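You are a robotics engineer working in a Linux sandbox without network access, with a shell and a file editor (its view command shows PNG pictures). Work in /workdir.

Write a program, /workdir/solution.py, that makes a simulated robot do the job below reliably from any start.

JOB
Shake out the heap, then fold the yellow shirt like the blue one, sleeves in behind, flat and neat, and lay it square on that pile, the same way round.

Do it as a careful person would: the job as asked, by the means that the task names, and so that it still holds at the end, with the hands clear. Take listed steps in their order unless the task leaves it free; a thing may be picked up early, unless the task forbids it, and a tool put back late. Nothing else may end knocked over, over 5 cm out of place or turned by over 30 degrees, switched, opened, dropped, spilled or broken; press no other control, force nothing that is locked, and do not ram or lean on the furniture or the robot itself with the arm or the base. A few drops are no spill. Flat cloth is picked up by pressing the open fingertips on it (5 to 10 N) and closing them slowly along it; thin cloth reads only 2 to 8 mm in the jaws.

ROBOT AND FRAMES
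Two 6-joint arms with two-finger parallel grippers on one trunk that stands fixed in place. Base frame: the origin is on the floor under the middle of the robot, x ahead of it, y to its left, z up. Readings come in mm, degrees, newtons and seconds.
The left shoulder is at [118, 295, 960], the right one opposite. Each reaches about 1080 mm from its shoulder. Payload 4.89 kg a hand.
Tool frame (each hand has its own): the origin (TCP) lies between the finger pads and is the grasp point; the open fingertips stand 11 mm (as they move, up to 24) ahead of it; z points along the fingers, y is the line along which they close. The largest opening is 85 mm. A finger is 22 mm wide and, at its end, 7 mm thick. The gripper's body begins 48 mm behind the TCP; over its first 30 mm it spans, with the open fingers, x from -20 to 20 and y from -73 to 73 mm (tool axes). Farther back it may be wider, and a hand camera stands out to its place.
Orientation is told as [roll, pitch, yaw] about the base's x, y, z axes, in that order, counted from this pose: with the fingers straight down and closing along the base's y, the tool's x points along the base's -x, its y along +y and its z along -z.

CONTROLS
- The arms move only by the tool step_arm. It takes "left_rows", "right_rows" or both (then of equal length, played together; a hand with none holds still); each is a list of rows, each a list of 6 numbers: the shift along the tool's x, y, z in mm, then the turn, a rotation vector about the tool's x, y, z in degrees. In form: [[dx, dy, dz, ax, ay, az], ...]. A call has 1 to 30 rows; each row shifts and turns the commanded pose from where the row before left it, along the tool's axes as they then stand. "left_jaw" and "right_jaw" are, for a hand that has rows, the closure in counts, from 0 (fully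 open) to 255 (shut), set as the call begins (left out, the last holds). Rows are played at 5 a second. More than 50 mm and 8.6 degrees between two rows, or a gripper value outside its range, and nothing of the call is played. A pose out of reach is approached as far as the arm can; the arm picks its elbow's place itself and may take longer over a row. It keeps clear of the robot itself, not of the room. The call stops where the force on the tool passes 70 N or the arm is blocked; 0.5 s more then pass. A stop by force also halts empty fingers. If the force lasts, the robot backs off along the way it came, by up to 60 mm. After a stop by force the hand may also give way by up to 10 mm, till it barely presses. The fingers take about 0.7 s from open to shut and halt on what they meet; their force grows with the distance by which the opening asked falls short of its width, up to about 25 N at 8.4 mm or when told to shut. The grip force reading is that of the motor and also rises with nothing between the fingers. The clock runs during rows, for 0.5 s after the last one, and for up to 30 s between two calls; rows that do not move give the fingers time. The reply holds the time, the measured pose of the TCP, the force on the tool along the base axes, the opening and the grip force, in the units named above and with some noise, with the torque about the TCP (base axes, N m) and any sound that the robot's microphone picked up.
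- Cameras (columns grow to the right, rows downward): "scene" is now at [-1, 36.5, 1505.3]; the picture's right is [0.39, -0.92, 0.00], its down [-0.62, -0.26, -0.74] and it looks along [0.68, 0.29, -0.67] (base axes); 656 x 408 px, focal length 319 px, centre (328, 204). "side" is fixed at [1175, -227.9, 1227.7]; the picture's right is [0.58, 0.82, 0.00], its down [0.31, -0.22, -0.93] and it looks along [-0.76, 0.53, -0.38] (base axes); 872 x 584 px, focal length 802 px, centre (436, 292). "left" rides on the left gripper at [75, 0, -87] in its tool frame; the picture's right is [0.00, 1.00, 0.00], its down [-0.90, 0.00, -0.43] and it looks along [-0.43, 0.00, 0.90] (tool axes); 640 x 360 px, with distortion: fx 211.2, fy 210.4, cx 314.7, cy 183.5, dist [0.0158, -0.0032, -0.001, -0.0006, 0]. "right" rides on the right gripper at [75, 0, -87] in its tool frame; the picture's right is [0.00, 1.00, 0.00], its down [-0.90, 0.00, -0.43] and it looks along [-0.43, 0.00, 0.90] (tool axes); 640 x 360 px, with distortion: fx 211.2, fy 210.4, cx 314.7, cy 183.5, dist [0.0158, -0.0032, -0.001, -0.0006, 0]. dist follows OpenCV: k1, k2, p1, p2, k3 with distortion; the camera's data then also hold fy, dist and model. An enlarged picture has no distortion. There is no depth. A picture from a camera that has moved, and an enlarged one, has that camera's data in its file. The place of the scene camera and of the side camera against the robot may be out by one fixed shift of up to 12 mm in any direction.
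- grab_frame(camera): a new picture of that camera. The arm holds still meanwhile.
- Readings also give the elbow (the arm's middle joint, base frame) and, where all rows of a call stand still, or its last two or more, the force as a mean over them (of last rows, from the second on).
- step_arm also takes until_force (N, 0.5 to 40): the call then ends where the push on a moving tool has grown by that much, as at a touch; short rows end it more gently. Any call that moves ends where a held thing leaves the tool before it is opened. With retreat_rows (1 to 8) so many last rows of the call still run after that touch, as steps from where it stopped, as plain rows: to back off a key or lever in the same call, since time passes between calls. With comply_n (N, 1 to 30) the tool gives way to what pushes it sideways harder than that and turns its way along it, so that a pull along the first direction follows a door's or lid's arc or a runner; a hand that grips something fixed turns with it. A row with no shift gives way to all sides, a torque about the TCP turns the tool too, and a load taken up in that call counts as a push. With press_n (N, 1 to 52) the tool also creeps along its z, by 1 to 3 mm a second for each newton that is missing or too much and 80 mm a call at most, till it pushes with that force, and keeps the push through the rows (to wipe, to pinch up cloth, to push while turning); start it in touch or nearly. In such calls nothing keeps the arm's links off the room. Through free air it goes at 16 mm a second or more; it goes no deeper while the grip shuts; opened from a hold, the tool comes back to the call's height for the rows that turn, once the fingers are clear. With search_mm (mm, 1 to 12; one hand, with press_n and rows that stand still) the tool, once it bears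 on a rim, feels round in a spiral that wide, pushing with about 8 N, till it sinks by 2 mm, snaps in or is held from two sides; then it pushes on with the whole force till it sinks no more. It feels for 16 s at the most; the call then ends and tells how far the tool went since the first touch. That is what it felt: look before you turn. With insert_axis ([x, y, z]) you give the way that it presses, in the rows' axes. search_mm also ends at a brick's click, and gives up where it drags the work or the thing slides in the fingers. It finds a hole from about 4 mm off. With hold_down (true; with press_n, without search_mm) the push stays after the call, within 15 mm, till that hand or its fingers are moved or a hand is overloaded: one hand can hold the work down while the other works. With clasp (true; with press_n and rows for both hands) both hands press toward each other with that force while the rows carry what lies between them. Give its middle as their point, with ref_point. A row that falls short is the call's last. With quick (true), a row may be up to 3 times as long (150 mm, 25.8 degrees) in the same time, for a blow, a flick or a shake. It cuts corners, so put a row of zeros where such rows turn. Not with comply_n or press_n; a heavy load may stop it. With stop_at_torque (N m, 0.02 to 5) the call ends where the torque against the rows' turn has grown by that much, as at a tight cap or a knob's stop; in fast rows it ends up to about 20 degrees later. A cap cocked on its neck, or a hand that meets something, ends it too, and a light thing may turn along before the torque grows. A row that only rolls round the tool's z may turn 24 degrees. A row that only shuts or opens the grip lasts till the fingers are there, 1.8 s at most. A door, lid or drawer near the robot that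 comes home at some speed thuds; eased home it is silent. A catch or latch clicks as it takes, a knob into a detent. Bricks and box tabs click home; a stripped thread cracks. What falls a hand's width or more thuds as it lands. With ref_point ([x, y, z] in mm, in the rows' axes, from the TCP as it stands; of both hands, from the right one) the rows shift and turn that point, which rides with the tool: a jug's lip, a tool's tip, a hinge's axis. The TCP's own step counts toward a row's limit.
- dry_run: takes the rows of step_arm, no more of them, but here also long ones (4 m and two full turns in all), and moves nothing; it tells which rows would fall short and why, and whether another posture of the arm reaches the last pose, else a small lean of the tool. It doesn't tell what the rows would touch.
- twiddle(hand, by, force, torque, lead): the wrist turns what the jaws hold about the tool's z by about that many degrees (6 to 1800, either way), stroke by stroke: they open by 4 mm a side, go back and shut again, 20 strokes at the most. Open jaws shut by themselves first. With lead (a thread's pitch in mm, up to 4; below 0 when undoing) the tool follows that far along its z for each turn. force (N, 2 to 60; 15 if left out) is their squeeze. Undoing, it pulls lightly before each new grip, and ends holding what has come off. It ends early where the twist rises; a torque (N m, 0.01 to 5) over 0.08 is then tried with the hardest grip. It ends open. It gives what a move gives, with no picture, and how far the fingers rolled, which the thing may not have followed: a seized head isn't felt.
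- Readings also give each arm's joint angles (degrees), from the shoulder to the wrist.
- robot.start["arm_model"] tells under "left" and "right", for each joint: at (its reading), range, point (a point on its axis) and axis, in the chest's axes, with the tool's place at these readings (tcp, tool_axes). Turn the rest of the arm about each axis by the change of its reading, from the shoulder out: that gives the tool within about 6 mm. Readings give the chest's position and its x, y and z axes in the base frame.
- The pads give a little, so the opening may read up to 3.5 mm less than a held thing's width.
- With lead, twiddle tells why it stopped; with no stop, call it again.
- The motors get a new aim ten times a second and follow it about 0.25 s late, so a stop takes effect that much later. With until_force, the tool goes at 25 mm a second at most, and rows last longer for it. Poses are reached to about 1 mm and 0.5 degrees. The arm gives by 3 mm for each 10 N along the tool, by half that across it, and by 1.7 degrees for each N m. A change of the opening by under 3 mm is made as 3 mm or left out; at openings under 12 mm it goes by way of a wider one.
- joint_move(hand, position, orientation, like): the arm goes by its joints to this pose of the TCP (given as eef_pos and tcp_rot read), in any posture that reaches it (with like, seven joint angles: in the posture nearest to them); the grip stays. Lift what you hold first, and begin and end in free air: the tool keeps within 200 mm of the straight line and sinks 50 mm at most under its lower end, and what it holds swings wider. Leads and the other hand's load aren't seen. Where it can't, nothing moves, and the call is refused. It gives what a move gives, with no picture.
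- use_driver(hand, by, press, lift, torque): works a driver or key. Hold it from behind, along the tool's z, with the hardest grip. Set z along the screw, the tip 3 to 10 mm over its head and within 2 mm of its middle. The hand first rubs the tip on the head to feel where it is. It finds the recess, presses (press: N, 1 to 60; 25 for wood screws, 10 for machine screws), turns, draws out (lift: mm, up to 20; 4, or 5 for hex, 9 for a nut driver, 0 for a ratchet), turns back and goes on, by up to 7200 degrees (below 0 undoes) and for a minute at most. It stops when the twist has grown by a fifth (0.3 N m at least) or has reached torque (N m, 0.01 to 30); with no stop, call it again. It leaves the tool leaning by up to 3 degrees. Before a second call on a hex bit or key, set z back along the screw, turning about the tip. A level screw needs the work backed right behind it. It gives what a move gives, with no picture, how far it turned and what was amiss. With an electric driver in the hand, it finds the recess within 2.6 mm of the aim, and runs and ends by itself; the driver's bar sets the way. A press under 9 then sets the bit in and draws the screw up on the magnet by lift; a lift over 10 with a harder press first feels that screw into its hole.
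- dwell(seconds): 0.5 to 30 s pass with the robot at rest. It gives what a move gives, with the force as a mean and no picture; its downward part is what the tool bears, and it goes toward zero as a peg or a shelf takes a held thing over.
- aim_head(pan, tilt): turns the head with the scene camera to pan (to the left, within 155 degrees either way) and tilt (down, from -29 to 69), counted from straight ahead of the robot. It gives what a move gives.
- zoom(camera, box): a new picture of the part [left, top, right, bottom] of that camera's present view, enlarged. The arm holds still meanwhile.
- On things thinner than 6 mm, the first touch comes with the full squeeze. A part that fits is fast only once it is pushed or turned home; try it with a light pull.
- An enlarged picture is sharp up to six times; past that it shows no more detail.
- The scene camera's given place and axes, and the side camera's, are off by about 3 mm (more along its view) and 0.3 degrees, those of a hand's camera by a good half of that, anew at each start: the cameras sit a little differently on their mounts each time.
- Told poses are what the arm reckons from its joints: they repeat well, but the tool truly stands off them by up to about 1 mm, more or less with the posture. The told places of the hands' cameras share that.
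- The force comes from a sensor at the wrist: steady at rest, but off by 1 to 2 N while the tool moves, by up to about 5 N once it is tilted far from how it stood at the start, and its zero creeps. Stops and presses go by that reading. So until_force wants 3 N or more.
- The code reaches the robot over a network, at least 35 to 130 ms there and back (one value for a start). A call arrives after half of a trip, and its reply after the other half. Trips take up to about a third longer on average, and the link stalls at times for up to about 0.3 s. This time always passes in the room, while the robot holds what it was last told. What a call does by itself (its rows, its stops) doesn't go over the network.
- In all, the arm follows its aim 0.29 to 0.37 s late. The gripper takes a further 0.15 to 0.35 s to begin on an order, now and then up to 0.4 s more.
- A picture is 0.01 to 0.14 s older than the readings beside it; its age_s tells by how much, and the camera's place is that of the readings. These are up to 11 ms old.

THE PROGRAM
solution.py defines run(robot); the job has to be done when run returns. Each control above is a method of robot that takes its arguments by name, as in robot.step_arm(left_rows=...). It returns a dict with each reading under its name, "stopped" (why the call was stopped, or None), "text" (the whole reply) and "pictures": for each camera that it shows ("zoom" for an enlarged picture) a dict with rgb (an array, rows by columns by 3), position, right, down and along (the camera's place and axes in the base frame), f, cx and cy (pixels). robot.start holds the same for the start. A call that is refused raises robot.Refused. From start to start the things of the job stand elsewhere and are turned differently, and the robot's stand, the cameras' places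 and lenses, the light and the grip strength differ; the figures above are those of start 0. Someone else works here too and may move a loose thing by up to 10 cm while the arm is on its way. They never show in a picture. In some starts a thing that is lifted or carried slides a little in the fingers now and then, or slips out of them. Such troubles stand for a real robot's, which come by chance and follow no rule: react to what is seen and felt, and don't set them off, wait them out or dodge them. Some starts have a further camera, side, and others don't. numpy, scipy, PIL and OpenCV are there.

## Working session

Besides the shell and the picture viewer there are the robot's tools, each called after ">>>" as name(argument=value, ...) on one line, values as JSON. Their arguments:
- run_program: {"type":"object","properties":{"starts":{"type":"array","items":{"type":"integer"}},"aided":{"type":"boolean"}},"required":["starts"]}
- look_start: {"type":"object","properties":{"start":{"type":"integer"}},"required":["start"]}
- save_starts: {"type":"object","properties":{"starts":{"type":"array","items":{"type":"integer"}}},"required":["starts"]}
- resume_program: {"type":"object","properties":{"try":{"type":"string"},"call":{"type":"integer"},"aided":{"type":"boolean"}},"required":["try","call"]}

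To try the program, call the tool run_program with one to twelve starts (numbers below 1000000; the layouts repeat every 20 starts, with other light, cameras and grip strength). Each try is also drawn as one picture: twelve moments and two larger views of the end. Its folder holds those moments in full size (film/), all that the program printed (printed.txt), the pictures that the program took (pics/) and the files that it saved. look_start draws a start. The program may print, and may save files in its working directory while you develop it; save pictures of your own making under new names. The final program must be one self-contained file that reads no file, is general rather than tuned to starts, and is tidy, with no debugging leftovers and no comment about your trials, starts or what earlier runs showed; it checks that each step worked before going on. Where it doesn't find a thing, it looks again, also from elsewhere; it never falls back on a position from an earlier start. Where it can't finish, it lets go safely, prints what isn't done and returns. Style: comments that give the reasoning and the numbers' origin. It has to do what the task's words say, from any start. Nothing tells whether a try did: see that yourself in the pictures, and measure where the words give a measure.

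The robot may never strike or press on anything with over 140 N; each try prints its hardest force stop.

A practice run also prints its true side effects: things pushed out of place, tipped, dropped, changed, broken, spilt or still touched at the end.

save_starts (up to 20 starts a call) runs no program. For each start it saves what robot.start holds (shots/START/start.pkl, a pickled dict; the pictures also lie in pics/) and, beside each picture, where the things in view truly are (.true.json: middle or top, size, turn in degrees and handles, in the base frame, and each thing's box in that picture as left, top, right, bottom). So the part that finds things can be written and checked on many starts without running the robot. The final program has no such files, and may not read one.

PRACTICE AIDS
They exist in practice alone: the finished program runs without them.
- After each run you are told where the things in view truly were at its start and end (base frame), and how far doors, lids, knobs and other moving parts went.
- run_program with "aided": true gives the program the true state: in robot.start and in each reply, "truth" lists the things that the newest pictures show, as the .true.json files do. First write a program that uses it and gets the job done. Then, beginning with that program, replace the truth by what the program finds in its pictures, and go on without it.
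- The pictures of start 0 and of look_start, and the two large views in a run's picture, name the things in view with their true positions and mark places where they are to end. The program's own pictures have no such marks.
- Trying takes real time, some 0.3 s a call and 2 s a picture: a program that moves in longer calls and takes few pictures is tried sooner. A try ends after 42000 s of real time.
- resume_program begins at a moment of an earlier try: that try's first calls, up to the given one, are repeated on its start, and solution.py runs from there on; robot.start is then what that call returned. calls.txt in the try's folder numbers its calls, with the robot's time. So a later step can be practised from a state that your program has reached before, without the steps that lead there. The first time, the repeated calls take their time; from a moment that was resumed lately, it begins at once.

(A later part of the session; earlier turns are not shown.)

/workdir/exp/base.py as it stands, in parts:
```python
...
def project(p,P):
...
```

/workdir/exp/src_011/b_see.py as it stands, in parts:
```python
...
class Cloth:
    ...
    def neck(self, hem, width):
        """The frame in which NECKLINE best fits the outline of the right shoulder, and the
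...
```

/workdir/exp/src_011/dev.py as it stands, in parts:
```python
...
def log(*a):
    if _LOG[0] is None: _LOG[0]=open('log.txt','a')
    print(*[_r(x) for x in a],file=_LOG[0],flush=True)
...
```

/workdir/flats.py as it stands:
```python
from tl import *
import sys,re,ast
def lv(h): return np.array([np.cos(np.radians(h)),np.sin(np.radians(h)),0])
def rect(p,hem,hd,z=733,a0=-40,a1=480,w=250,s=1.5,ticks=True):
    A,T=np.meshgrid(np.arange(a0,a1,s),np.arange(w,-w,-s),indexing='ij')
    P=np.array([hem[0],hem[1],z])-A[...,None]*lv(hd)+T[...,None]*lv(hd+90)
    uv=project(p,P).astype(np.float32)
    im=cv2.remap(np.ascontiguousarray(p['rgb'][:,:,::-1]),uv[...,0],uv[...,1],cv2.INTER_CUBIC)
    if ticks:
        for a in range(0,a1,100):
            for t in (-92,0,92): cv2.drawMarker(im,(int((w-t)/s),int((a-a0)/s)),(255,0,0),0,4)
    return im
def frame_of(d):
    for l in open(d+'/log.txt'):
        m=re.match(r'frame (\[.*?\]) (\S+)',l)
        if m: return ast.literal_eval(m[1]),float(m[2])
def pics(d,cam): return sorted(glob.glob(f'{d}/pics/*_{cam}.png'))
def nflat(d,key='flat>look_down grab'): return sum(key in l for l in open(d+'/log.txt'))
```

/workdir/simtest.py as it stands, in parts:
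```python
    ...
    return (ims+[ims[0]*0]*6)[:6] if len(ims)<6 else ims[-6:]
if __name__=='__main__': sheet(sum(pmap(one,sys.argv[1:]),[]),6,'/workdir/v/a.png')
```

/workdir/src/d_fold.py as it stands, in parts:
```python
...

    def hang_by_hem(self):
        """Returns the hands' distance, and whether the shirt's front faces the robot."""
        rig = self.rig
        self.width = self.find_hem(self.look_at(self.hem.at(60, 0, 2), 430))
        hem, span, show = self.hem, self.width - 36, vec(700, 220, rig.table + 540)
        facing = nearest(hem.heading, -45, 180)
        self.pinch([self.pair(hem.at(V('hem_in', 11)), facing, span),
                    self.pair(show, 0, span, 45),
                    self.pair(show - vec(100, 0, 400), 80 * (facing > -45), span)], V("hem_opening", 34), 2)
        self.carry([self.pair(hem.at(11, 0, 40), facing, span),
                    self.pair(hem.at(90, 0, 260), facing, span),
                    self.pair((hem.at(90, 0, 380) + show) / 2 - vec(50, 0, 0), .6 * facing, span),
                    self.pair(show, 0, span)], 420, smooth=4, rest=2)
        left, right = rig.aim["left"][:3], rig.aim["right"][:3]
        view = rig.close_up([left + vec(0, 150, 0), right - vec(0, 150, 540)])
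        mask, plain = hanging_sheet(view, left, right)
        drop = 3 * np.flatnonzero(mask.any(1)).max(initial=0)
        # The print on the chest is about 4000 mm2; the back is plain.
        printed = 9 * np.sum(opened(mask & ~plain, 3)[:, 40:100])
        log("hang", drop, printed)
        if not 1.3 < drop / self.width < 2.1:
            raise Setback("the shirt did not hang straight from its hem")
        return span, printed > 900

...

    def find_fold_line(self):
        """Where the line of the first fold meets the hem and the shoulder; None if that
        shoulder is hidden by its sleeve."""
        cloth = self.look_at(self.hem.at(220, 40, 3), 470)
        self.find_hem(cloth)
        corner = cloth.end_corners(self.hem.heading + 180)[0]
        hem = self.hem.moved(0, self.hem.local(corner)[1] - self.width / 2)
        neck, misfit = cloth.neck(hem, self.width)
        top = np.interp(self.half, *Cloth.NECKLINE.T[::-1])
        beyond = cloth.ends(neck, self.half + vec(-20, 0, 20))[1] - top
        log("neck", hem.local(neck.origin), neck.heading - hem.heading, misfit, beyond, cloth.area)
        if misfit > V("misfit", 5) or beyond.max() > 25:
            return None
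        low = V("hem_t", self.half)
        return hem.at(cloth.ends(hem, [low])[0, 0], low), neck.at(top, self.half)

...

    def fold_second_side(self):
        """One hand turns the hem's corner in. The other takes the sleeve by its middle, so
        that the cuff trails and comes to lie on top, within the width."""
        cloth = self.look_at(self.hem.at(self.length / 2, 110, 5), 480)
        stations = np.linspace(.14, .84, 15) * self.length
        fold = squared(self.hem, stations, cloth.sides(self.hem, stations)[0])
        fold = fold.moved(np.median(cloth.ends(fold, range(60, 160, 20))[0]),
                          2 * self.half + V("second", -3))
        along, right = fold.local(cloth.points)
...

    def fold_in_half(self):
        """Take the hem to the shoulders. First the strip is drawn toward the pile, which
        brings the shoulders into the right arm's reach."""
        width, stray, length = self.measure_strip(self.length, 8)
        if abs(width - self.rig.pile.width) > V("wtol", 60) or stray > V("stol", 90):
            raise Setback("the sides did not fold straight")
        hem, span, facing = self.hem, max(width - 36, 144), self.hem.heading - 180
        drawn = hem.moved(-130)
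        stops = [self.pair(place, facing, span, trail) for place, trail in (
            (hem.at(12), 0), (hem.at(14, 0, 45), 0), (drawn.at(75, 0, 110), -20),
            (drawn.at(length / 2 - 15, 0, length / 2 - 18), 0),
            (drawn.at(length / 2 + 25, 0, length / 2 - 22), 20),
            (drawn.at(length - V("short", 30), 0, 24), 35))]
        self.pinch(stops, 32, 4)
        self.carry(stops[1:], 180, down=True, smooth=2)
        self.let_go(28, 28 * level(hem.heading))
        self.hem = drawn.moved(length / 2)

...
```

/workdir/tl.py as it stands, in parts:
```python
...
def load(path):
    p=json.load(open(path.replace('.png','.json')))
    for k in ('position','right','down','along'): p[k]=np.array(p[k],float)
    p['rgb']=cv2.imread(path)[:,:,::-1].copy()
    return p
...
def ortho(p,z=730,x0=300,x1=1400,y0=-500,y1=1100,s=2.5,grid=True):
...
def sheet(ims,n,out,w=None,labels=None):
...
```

```bash
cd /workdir
cat > st.py <<'E'
"""stage pictures of real runs: st.py RUN starts..."""
from flats import *
def shots(d):
    """[(who, file)] for each picture taken"""
    F=sorted(f for f in glob.glob(d+'/pics/*.png')); L=[l for l in open(d+'/log.txt') if re.match(r'#\d+ \S* (grab|zoom)',l)]
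    F=F[len(F)-len(L):]; return [(l.split()[1],f) for l,f in zip(L,F)]
def ymask(im): h=cv2.cvtColor(im,cv2.COLOR_BGR2HSV); return (h[...,0]>16)&(h[...,0]<31)&(h[...,1]>120)
def top(f,size=560,px=280,z=735,hd=0,c=None):
    p=load(f)
    if c is None:
        im=ortho(p,z,350,1150,-350,750,5,False); m=cv2.morphologyEx(ymask(im).astype(np.uint8),cv2.MORPH_OPEN,np.ones((3,3))); n,l,st,_=cv2.connectedComponentsWithStats(m)
        if n<2: return np.zeros((px,px,3),np.uint8)
        x,y,w,h,_=st[1+st[1:,4].argmax()]; c=(1150-5*(y+h/2),750-5*(x+w/2))
    g=np.linspace(size/2,-size/2,px); P=np.array([c[0],c[1],z])+g[:,None,None]*lv(hd)+g[None,:,None]*lv(hd+90); uv=project(p,P).astype(np.float32)
    im=cv2.remap(np.ascontiguousarray(p['rgb'][:,:,::-1]),uv[...,0],uv[...,1],cv2.INTER_CUBIC); m=ymask(im)
    return cv2.convertScaleAbs(im,alpha=225/np.percentile(im[m][:,2],97)) if m.any() else im
def crop(f,px=280):
    im=cv2.imread(f); m=cv2.morphologyEx(ymask(im).astype(np.uint8),cv2.MORPH_OPEN,np.ones((7,7))); n,l,st,_=cv2.connectedComponentsWithStats(m)
    if n<2: return cv2.resize(im,(px,px))
    x,y,w,h,_=st[1+st[1:,4].argmax()]; r=int(max(w,h)*1.15); o=cv2.getRectSubPix(im,(r,r),(x+w/2,y+h/2))
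    return cv2.convertScaleAbs(cv2.resize(o,(px,px),interpolation=cv2.INTER_AREA if r>px else cv2.INTER_CUBIC),alpha=225/np.percentile(im[m>0][:,2],97))
def lab(im,t): cv2.putText(im,t,(2,12),0,.42,(255,255,255)); return im
if __name__=='__main__':
    ims=[]
    for k in sys.argv[2:]:
        S=shots(f'runs/{sys.argv[1]}_start{k}')
        for key,size in(('hang_by_hem',640),('find_fold_line',560),('fold_second_side',500),('fold_in_half',420),('on_pile>measure',300),('inspect',320)):
            f=[f for w,f in S if key in w and 'zoom' not in f]
            ims.append(lab(top(f[0 if 'hem' in key else -1],size,z=785 if key=='inspect' else 735),f'{k} {key} {size}') if f else np.zeros((280,280,3),np.uint8))
    sheet(ims,6,'v/a.png')
E
python3 st.py 011 2 8 9 12 18; for k in 0 1 2 3 5 8 9 11 12 14 16 18; do echo "== $k $(grep -o 'real=[0-9]*' runs/011_start$k/log.txt | tail -1)"; grep "^hem\|^hang\|^neck\|^pull\|^second\|^strip" runs/011_start$k/log.txt | sed 's/^hem .*\] /hem /; s/^second \[[^]]*\]/second/; s/^strip \[[^]]*\]\([^]]*\]\).*/strip\1/' | tr '\n' ';'; echo; done
```

```text
== 0 real=4146
hem 251.38;hang 414 0;hem 256.02;neck [363.36, -32.0] 16.0 3.32 [20.0, -4.2, -53.1] 100480.0;
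== 1 real=6963
hem 252.03;hang 504 81;hem 258.06;neck [324.24, 2.0] 8.0 2.71 [19.3, 0.8, -11.5] 99200.0;pull 4 0.35;pull 11 1.1;pull 18 2.35;second 90.0 17.37 224.37 258.0 98856.0;strip 90.27 166.03 [364.5, 339.9];strip 98.97 181.85 [203.1, 169.4];
== 2 real=7587
hem 254.0;hang 504 0;hem 258.1;neck [334.9, 16.0] -4.0 0.75 [5.8, -0.4, -8.4] 102508.0;pull 4 -0.1;pull 11 0.35;pull 18 0.6;pull 25 1.35;pull 33 2.55;second 87.87 18.45 222.92 266.08 101908.0;strip 87.17 166.39 [351.5, 343.6];strip 93.97 180.54 [209.3, 195.8];
== 3 real=4053
hem 256.68;hang 465 0;hem 263.36;neck [356.52, -20.0] 20.0 3.3 [23.5, -2.7, -77.6] 101228.0;
== 5 real=7180
hem 252.0;hang 396 0;hem 260.14;neck [334.2, 18.0] -8.0 1.24 [5.7, 0.6, -6.2] 111536.0;pull 4 0.5;pull 11 1.1;pull 18 2.65;second 89.03 41.25 208.26 281.47 104960.0;strip 90.63 168.06 [348.8, 357.4];strip 111.44 175.31 [208.5, 192.6];
== 8 real=7321
hem 250.71;hang 453 0;hem 253.51;neck [340.46, 10.0] -4.0 0.67 [9.0, 1.0, -4.8] 107888.0;pull 4 0.5;pull 11 0.6;pull 18 1.5;pull 25 2.95;second 90.64 19.67 232.27 259.88 98248.0;strip 90.63 160.06 [365.8, 346.5];strip 94.29 174.71 [197.6, 177.8];
== 9 real=7471
hem 248.0;hang 480 0;hem 259.33;neck [330.8, 24.0] -4.0 2.13 [7.8, -1.0, -9.6] 99428.0;pull 4 0.45;pull 11 0.95;pull 18 2.2;second 91.41 31.04 213.87 276.57 99532.0;strip 92.3 164.27 [353.7, 350.9];strip 103.03 177.49 [191.4, 174.8];
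== 11 real=6491
hem 250.17;hang 480 0;hem 254.22;neck [343.74, 4.0] -12.0 0.94 [6.6, 2.8, -2.4] 99380.0;pull 4 0.5;pull 11 1.15;pull 18 1.9;second 91.12 30.37 208.78 274.47 101208.0;strip 91.6 176.15 [346.1, 346.4];strip 110.32 187.97 [198.9, 177.7];
== 12 real=7394
hem 252.07;hang 501 0;hem 258.1;neck [326.3, 14.0] 0.0 1.44 [15.5, -0.0, -11.4] 99332.0;pull 4 0.4;pull 11 0.45;pull 18 1.05;pull 25 1.4;pull 33 2.35;second 91.6 14.34 213.29 254.98 95628.0;strip 91.24 166.09 [360.4, 337.8];strip 98.3 180.47 [200.5, 182.5];
== 14 real=4895
hem 256.74;hang 492 0;hem 258.1;neck [354.59, -36.0] 8.0 4.46 [10.8, -1.6, -54.2] 86596.0;pull 4 -0.15;pull 11 0.25;pull 18 0.2;pull 25 0.05;pull 33 0.05;pull 41 0.3;pull 49 0.4;second 96.61 96.98 136.6 17.57 85104.0;
== 16 real=6797
hem 252.0;hang 510 0;hem 256.17;neck [316.2, 16.0] 4.0 0.62 [10.5, -0.2, -10.9] 98124.0;pull 4 0.85;pull 11 1.1;pull 18 1.9;second 90.0 10.34 207.34 260.0 97280.0;strip 91.88 188.16 [344.7, 327.9];strip 98.72 188.1 [216.7, 188.7];
== 18 real=6857
hem 252.7;hang 399 0;hem 255.39;neck [337.14, 16.0] -4.0 1.02 [5.9, -0.5, -8.6] 110320.0;pull 4 0.15;pull 11 0.25;pull 18 0.9;pull 25 2.0;second 88.63 25.72 222.41 269.68 102520.0;strip 88.49 164.15 [352.6, 347.8];strip 100.08 167.07 [201.1, 187.3];
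```

View /workdir/v/a.png

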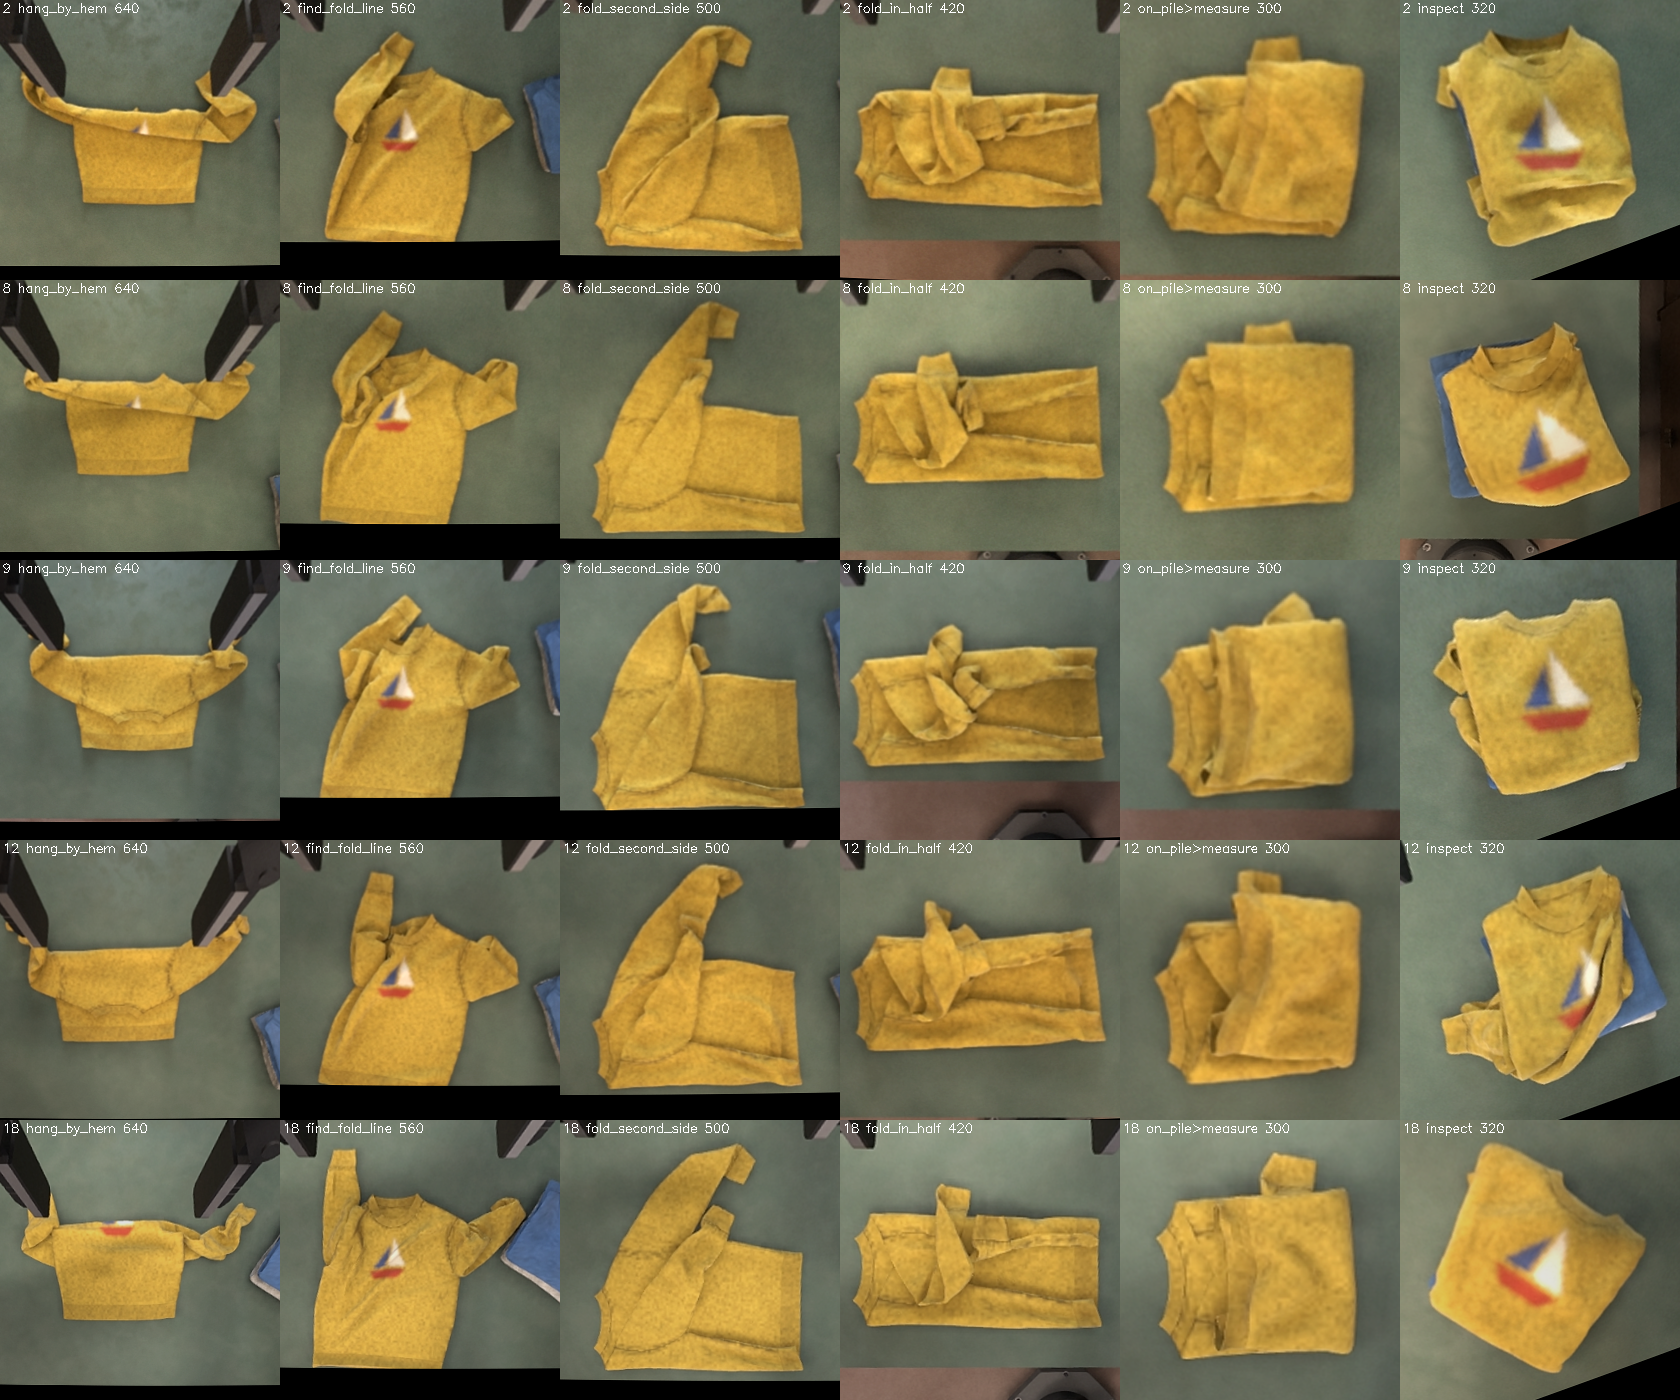

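```bash
cd /workdir
python3 st.py 011 0 3 14 1 5 11 16; python3 - <<'E'
import cv2,numpy as np
a=cv2.imread('/workdir/v/a.png'); r=lambda k,c:a[280*k:280*k+280,280*c:280*c+280]
cv2.imwrite('/workdir/v/a.png',np.vstack([np.hstack([r(0,0),r(0,1),r(3,0),r(3,1),r(2,1),r(2,2)][:2]+[r(1,0),r(1,1),r(2,1),r(2,2)]),a[840:]]))
E
for k in 0 3; do grep -v truth runs/011_start$k/log.txt | grep -B3 -A2 "STOP\|TEXT" | tail -7 | cut -c1-330; done
```

```text
--
#59 fold_and_stack>fold_first_side>pinch step 2 {} t=107.6 real=3803 | l [913, 263, 756] [0, 0, 5] F[0.2, -0.1, 3.0] w29.9 | r [551, 234, 756] [0, 0, 5] F[-0.3, -0.7, 3.9] w30.7 
#60 fold_and_stack>fold_first_side>pinch step 2 {'press_n': 7, 'left_jaw': 255, 'right_jaw': 255} t=113.5 real=4052 | l [913, 263, 756] [0, 0, 5] F[-1.2, 0.7, 6.9] w2.9 | r [552, 234, 756] [0, 0, 5] F[-1.2, 0.4, 7.5] w3.9 
#61 fold_and_stack>fold_first_side>carry step 18 {'quick': True} t=116.2 real=4146 | l [906, 319, 962] [0, -4, 10] F[-0.2, 0.5, -0.2] w2.9 | r [550, 250, 914] [0, -3, 8] F[-0.1, -0.1, -1.0] w3.6 
    TEXT right hand out of reach, approached as far as the arm can: row 5 (row 5: the arm would meet the other arm; short by 50.0 mm and 2.0 degrees)
Traceback (most recent call last):
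  File "solution.py", line 1305, in run
--
hem [550.7, 458.1, 732.9] [546.7, 194.8, 732.9] 263.36
neck [356.52, -20.0] 20.0 3.3 [23.5, -2.7, -77.6] 101228.0
#58 fold_and_stack>fold_first_side>pinch>go step 6 {'quick': True, 'left_jaw': 165, 'right_jaw': 165} t=108.3 real=4053 | l [912, 250, 879] [0, 0, 0] F[-0.3, -0.4, 0.0] w30.0 | r [558, 234, 870] [0, 0, 2] F[0.0, -0.4, 0.6] w29.6 
    TEXT left hand out of reach, approached as far as the arm can: row 5 (row 5: the arm would meet the other arm; short by 7.0 mm and 0.0 degrees)
Traceback (most recent call last):
  File "solution.py", line 1305, in run
```

View /workdir/v/a.png

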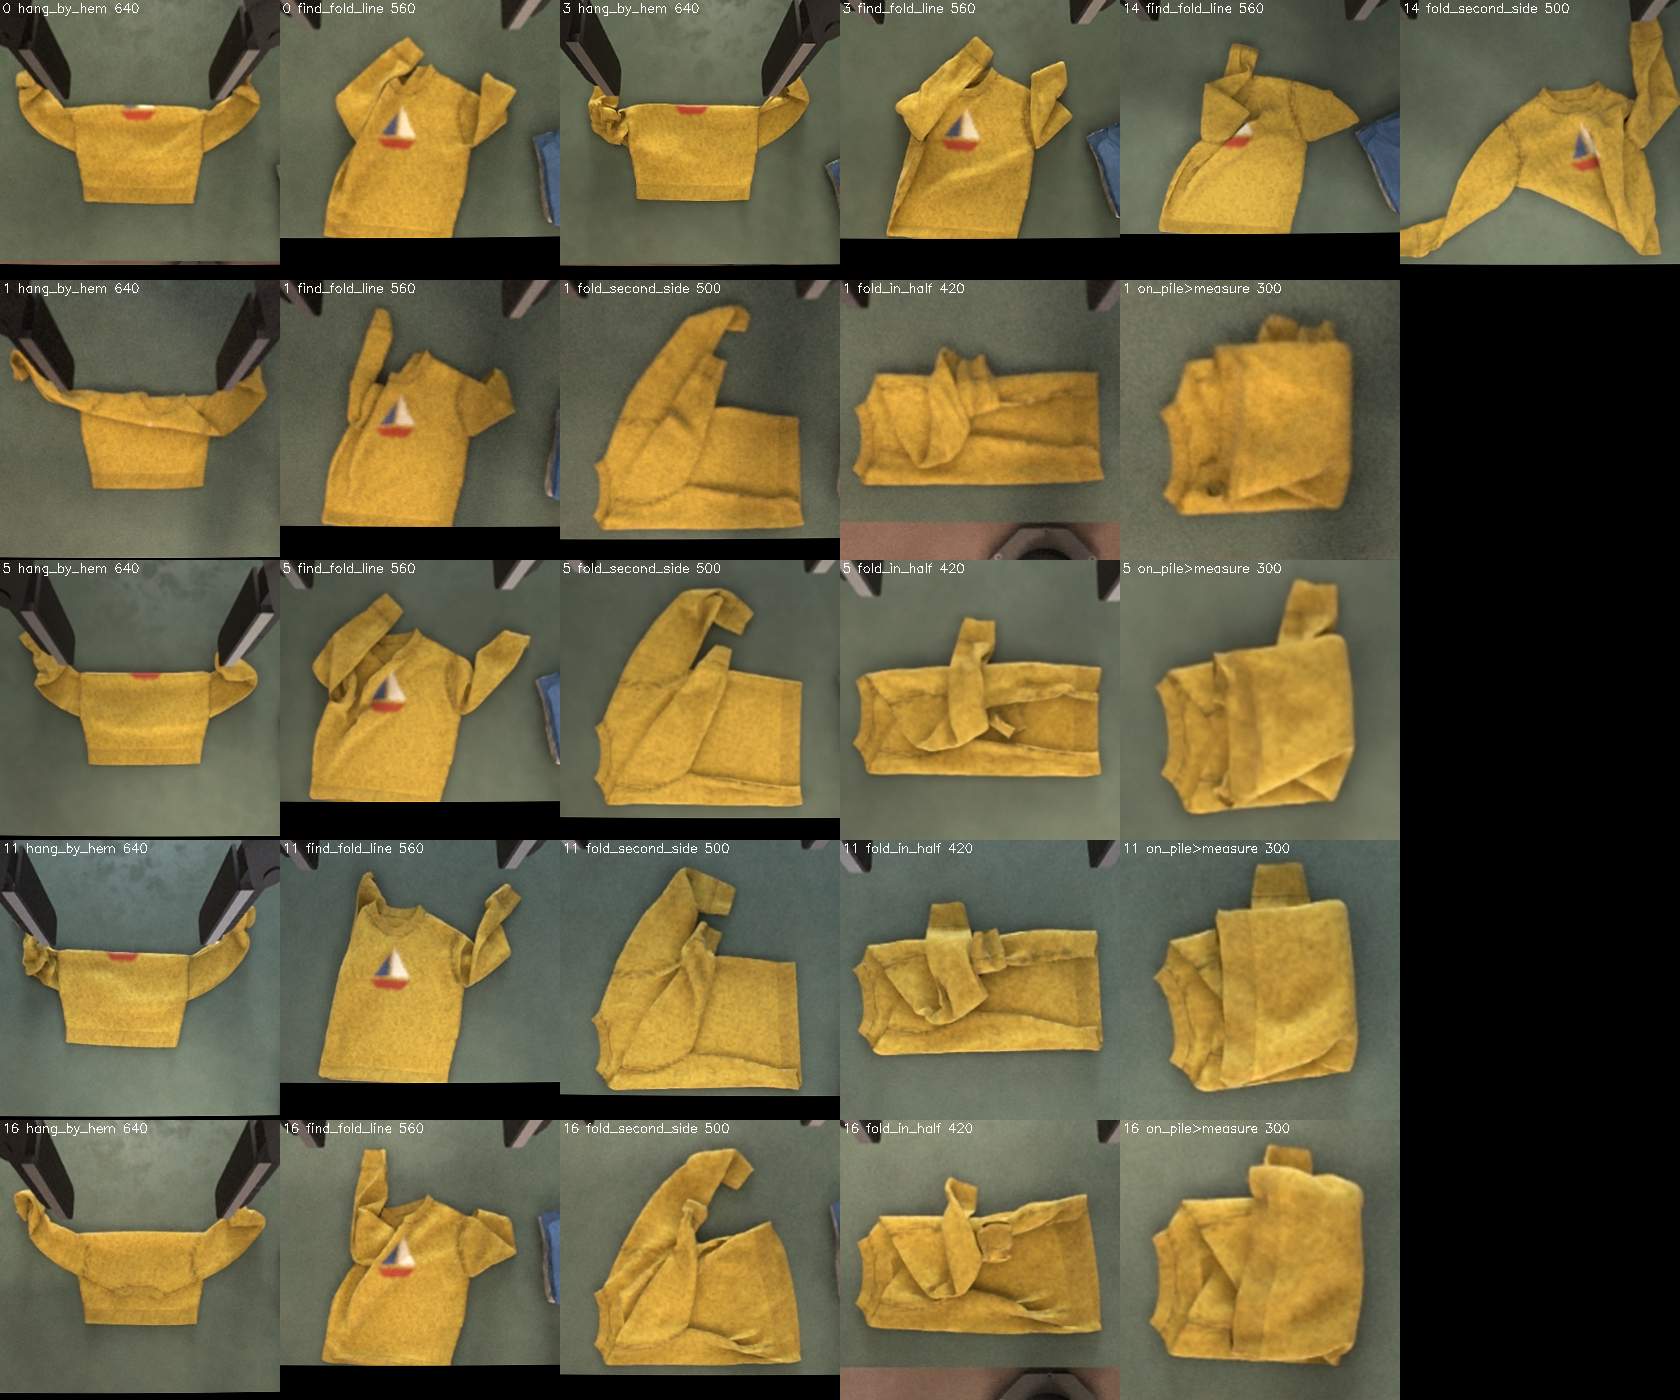

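```bash
cd /workdir; for k in 18; do grep -v truth runs/011_start$k/log.txt | sed -n '/fold_second_side>pinch>go/,$p' | grep -v "grab\|zoom\|look_down" | sed 's/fold_and_stack>//; s/ real=[0-9]*//; s/{[^}]*}//' | cut -c1-210; done; for k in 1 5 11 16; do grep "on_pile>pinch step\|on_pile>carry" runs/011_start$k/log.txt | sed 's/fold_and_stack>//; s/ real=[0-9]*//; s/{[^}]*}//' | cut -c1-170 | head -2; done; for k in 2 8 9 18; do grep "truth" runs/011_start$k/log.txt | tail -1 | cut -c1-330; done
for k in 0 1 2 3 5 8 9 11 12 14 16 18; do echo $k $(grep -o "lies_open': [0-9.]*" runs/011_start$k/log.txt | cut -d' ' -f2 | uniq | tail -9) $(grep "^strip" runs/011_start$k/log.txt | cut -d' ' -f2,3); done
python3 - <<'E'
from st import *
ims=[]
for k in (2,9,18):
    S=shots(f'runs/011_start{k}'); Z=[f for w,f in S if 'zoom' in f]
    ims+=[lab(crop(f,300),str(k)) for f in (Z[-6],*Z[-4:])]
sheet(ims,5,'v/a.png')
E
```

```text
#73 fold_second_side>pinch>go step 6  t=130.0 | l [840, 398, 779] [0, 0, 88] F[0.1, 0.2, 0.1] w30.0 | r [725, 175, 778] [0, 0, 89] F[-0.3, 0.6, 0.0] w30.0 
#74 fold_second_side>pinch step 2  t=131.1 | l [840, 398, 756] [0, 0, 88] F[0.3, 0.0, 2.5] w30.0 | r [724, 175, 756] [0, 0, 89] F[0.6, 0.2, 3.4] w30.0 
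#75 fold_second_side>pinch step 2  t=136.9 | l [840, 398, 756] [0, 0, 88] F[-1.0, 0.1, 6.3] w2.8 | r [724, 175, 756] [0, 0, 89] F[-0.7, -0.4, 7.3] w2.8 
#76 fold_second_side>carry step 10  t=140.5 | l [576, 402, 779] [0, 0, 89] F[0.9, 0.2, 0.4] w2.8 | r [663, 176, 760] [-40, 0, 89] F[0.8, 0.3, 0.8] w2.8 
#77 fold_second_side>let_go>grip step 2  t=142.1 | l [576, 402, 779] [0, 0, 89] F[0.8, 0.4, 0.1] w23.6 | r [663, 176, 761] [-40, 0, 89] F[1.4, 0.2, 2.6] w23.6 
#78 fold_second_side>let_go step 3  t=143.4 | l [559, 402, 839] [0, 0, 89] F[0.2, 0.4, -0.5] w23.6 | r [646, 176, 820] [-40, 0, 88] F[0.9, 0.2, 0.8] w24.0 
strip [610.6, 159.8, 730.0] 88.49 164.15 [352.6, 347.8] [-80.0, -80.0, -81.0, -81.0, -81.0, -84.0, -82.0, -83.0, -83.0, -81.0, -82.0, -80.0, -81.0, -81.0, -82.0, -82.0, -82.0] [83.0, 84.0, 82.0, 77.0, 79.0, 80.
#82 fold_in_half>pinch>go step 5  t=147.9 | l [686, 169, 781] [0, 6, -1] F[0.0, 0.6, -0.2] w32.5 | r [534, 174, 782] [0, -12, -1] F[-0.1, 0.3, 0.3] w32.0 
#83 fold_in_half>pinch step 2  t=149.0 | l [686, 169, 758] [0, 6, -1] F[-0.1, 1.0, 2.0] w32.5 | r [534, 174, 758] [0, -12, -1] F[-0.3, 0.1, 1.1] w32.0 
#84 fold_in_half>pinch step 2  t=150.9 | l [686, 169, 758] [0, 6, -1] F[-0.6, 1.4, 6.5] w4.8 | r [535, 174, 757] [0, -12, -1] F[-1.3, 1.2, 8.4] w2.4 
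#85 fold_in_half>carry step 15  t=154.6 | l [688, 362, 772] [-35, 0, -1] F[-1.0, -1.4, -0.7] w4.4 | r [538, 354, 775] [-6, -12, 0] F[-0.1, -0.1, 0.3] w2.4 
#86 fold_in_half>let_go>grip step 2  t=156.1 | l [688, 362, 773] [-35, 0, -1] F[-0.9, -1.4, -1.3] w28.4 | r [539, 354, 775] [-6, -12, 0] F[-0.4, 0.3, 0.4] w28.4 
#87 fold_in_half>let_go step 7  t=159.0 | l [688, 396, 831] [-35, 0, -1] F[-0.7, -1.2, -1.4] w28.4 | r [539, 381, 835] [10, -12, -4] F[-0.1, 0.0, 0.2] w28.4 
strip [642.6, 221.8, 730.0] 100.08 167.07 [201.1, 187.3] [-104.0, -103.0, -99.0, -95.0, -96.0, -94.0, -93.0, -91.0, -89.0, -87.0, -86.0, -86.0, -85.0, -85.0, -83.0, -82.0, -82.0] [102.0, 105.0, 109.0, 113.0, 11
#93 drape_on_pile>pinch>go step 5  t=165.4 | l [714, 249, 786] [0, 6, 10] F[0.7, 0.8, -0.1] w40.0 | r [565, 222, 787] [0, -12, 10] F[0.1, 0.3, 0.1] w39.6 
#94 drape_on_pile>pinch step 3  t=167.5 | l [714, 248, 763] [0, 6, 10] F[0.3, 0.4, 2.3] w40.0 | r [565, 222, 762] [0, -12, 10] F[0.4, 0.5, 2.8] w39.6 
#95 drape_on_pile>pinch step 2  t=170.0 | l [714, 248, 760] [0, 6, 10] F[0.6, -0.3, 6.1] w3.2 | r [566, 222, 763] [0, -12, 10] F[-0.1, -0.5, 6.8] w4.8 
#96 drape_on_pile>carry step 23  t=175.4 | l [907, -44, 1029] [-30, 0, 56] F[-0.6, -1.4, -0.3] w2.4 | r [832, -166, 1033] [-15, 0, 56] F[0.1, 0.3, -0.5] w4.4 
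#98 drape_on_pile>carry step 12  t=178.6 | l [719, 82, 809] [-50, 0, 56] F[-0.4, -2.8, 1.0] w2.4 | r [637, -40, 810] [-50, -4, 61] F[0.9, -1.1, 1.8] w4.0 
#99 drape_on_pile>let_go>grip step 2  t=180.3 | l [720, 82, 808] [-50, 0, 56] F[-0.7, -2.4, 0.1] w36.4 | r [637, -40, 809] [-50, -4, 61] F[0.8, -0.5, 0.6] w36.0 
#100 drape_on_pile>let_go step 3  t=181.6 | l [692, 100, 869] [-50, 0, 56] F[-0.8, -2.6, -0.2] w36.4 | r [610, -22, 870] [-50, -4, 61] F[1.1, -0.4, 0.8] w36.0 
final [-101.51, 103.17, -110.39, 107.61] 38096.0 [[-99.0, -101.0, -102.0, -99.0, -97.0], [98.0, 102.0, 91.0, 88.0, 98.0]] [[-79.0, -84.0, -92.0, -99.0, -108.0], [104.0, 105.0, 105.0, 107.0, 108.0]]
#103 inspect>go step 3  t=185.8 | l [489, 719, 1105] [0, 0, 0] F[0.1, 0.0, -0.3] w36.4 | r [491, -228, 1106] [0, 0, 30] F[-0.4, 0.4, 0.1] w85.2 
#93 lay_on_pile>pinch step 3  t=163.9 | l [679, 322, 761] [0, 6, 9] F[0.0, 0.8, 1.3] w40.0 | r [530, 298, 761] [0, -12, 9] F[-1.1, -1.1, 0.5] w40.4 
#94 lay_on_pile>pinch step 2  t=168.7 | l [679, 321, 756] [0, 6, 9] F[0.6, 1.1, 6.7] w0.0 | r [531, 298, 759] [0, -12, 9] F[-1.8, -0.9, 6.5] w4.3 
#93 lay_on_pile>pinch step 3  t=163.6 | l [665, 333, 762] [0, 6, 21] F[0.1, 0.1, 2.0] w40.3 | r [525, 278, 764] [0, -12, 21] F[-0.1, 0.1, 0.9] w40.3 
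#94 lay_on_pile>pinch step 2  t=169.6 | l [665, 332, 756] [0, 6, 21] F[0.8, 1.1, 7.5] w0.0 | r [527, 278, 759] [0, -12, 22] F[0.9, -0.3, 7.2] w3.2 
#93 lay_on_pile>pinch step 2  t=156.8 | l [679, 256, 762] [0, 6, 20] F[0.1, -1.0, -0.2] w30.4 | r [535, 204, 764] [0, -12, 20] F[0.2, 0.0, 1.0] w29.6 
#94 lay_on_pile>pinch step 2  t=159.9 | l [678, 256, 757] [0, 6, 20] F[0.7, 0.2, 6.5] w0.0 | r [537, 205, 761] [0, -12, 20] F[-0.5, -0.3, 7.2] w4.9 
#93 lay_on_pile>pinch step 2  t=174.6 | l [678, 310, 761] [0, 6, 9] F[-0.2, -0.1, 0.5] w50.4 | r [526, 287, 760] [0, -12, 9] F[0.0, 0.2, 0.4] w49.9 
#94 lay_on_pile>pinch step 2  t=180.7 | l [679, 310, 758] [0, 6, 9] F[-0.4, 0.0, 7.5] w0.8 | r [529, 287, 757] [0, -12, 9] F[1.0, -0.4, 6.9] w6.5 
    truth {'centre': [752.0, -28.0, 791.0], 'corners': [[893.0, -78.0, 774.0], [858.0, 93.0, 735.0], [643.0, 9.0, 802.0], [696.0, -147.0, 805.0]], 'top_z': 827.0, 'own_corners': [[846.0, 93.0, 736.0], [719.0, 10.0, 792.0], [838.0, -78.0, 782.0], [832.0, -1.0, 797.0]], 'lies_open': 0.3, 'neck': [879.0, -29.0, 768.0]}
    truth {'centre': [553.0, -151.0, 802.0], 'corners': [[683.0, -172.0, 809.0], [626.0, -46.0, 785.0], [503.0, -82.0, 785.0], [524.0, -250.0, 806.0]], 'top_z': 831.0, 'own_corners': [[538.0, -87.0, 782.0], [530.0, -139.0, 792.0], [631.0, -128.0, 785.0], [619.0, -107.0, 782.0]], 'lies_open': 0.2, 'neck': [665.0, -135.0, 783.0]}
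    truth {'centre': [816.0, -60.0, 789.0], 'corners': [[935.0, -151.0, 773.0], [861.0, 76.0, 733.0], [706.0, -30.0, 804.0], [741.0, -177.0, 784.0]], 'top_z': 819.0, 'own_corners': [[836.0, 46.0, 736.0], [783.0, -24.0, 798.0], [901.0, -96.0, 782.0], [893.0, -29.0, 787.0]], 'lies_open': 0.3, 'neck': [919.0, -68.0, 757.0]}
    truth {'centre': [775.0, -33.0, 789.0], 'corners': [[900.0, 13.0, 759.0], [717.0, 68.0, 791.0], [637.0, -68.0, 794.0], [792.0, -176.0, 768.0]], 'top_z': 820.0, 'own_corners': [[846.0, 35.0, 735.0], [725.0, 35.0, 795.0], [803.0, -115.0, 784.0], [879.0, -15.0, 783.0]], 'lies_open': 0.29, 'neck': [837.0, -105.0, 757.0]}
0 0.2 0.12 0.13 0.09 0.2 0.64 0.15 0.7
1 0.09 0.23 0.59 0.13 0.69 0.11 0.67 0.43 0.25 [612.1, 78.0, [632.5, 142.2,
2 0.59 0.19 0.7 0.12 0.69 0.43 0.27 0.11 0.3 [601.0, 126.5, [614.0, 185.6,
3 0.2 0.1 0.09 0.17 0.6 0.16 0.71
5 0.09 0.21 0.61 0.14 0.77 0.11 0.72 0.44 0.26 [616.3, 68.5, [663.1, 133.9,
8 0.14 0.73 0.11 0.67 0.41 0.24 0.1 0.18 0.2 [608.9, 28.4, [620.3, 87.9,
9 0.59 0.16 0.71 0.12 0.69 0.42 0.24 0.12 0.3 [636.0, 64.9, [651.0, 131.9,
11 0.1 0.21 0.61 0.14 0.7 0.12 0.71 0.46 0.27 [628.8, 2.5, [667.8, 69.4,
12 0.16 0.69 0.13 0.66 0.44 0.27 0.17 0.23 0.26 [617.3, 76.4, [615.8, 133.9,
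14 0.2 0.1 0.22 0.2 0.62 0.17 0.6 0.19 0.6
16 0.1 0.19 0.61 0.17 0.68 0.14 0.67 0.46 0.29 [627.1, 83.5, [632.7, 114.6,
18 0.62 0.14 0.77 0.11 0.72 0.43 0.26 0.13 0.29 [610.6, 159.8, [642.6, 221.8,
```

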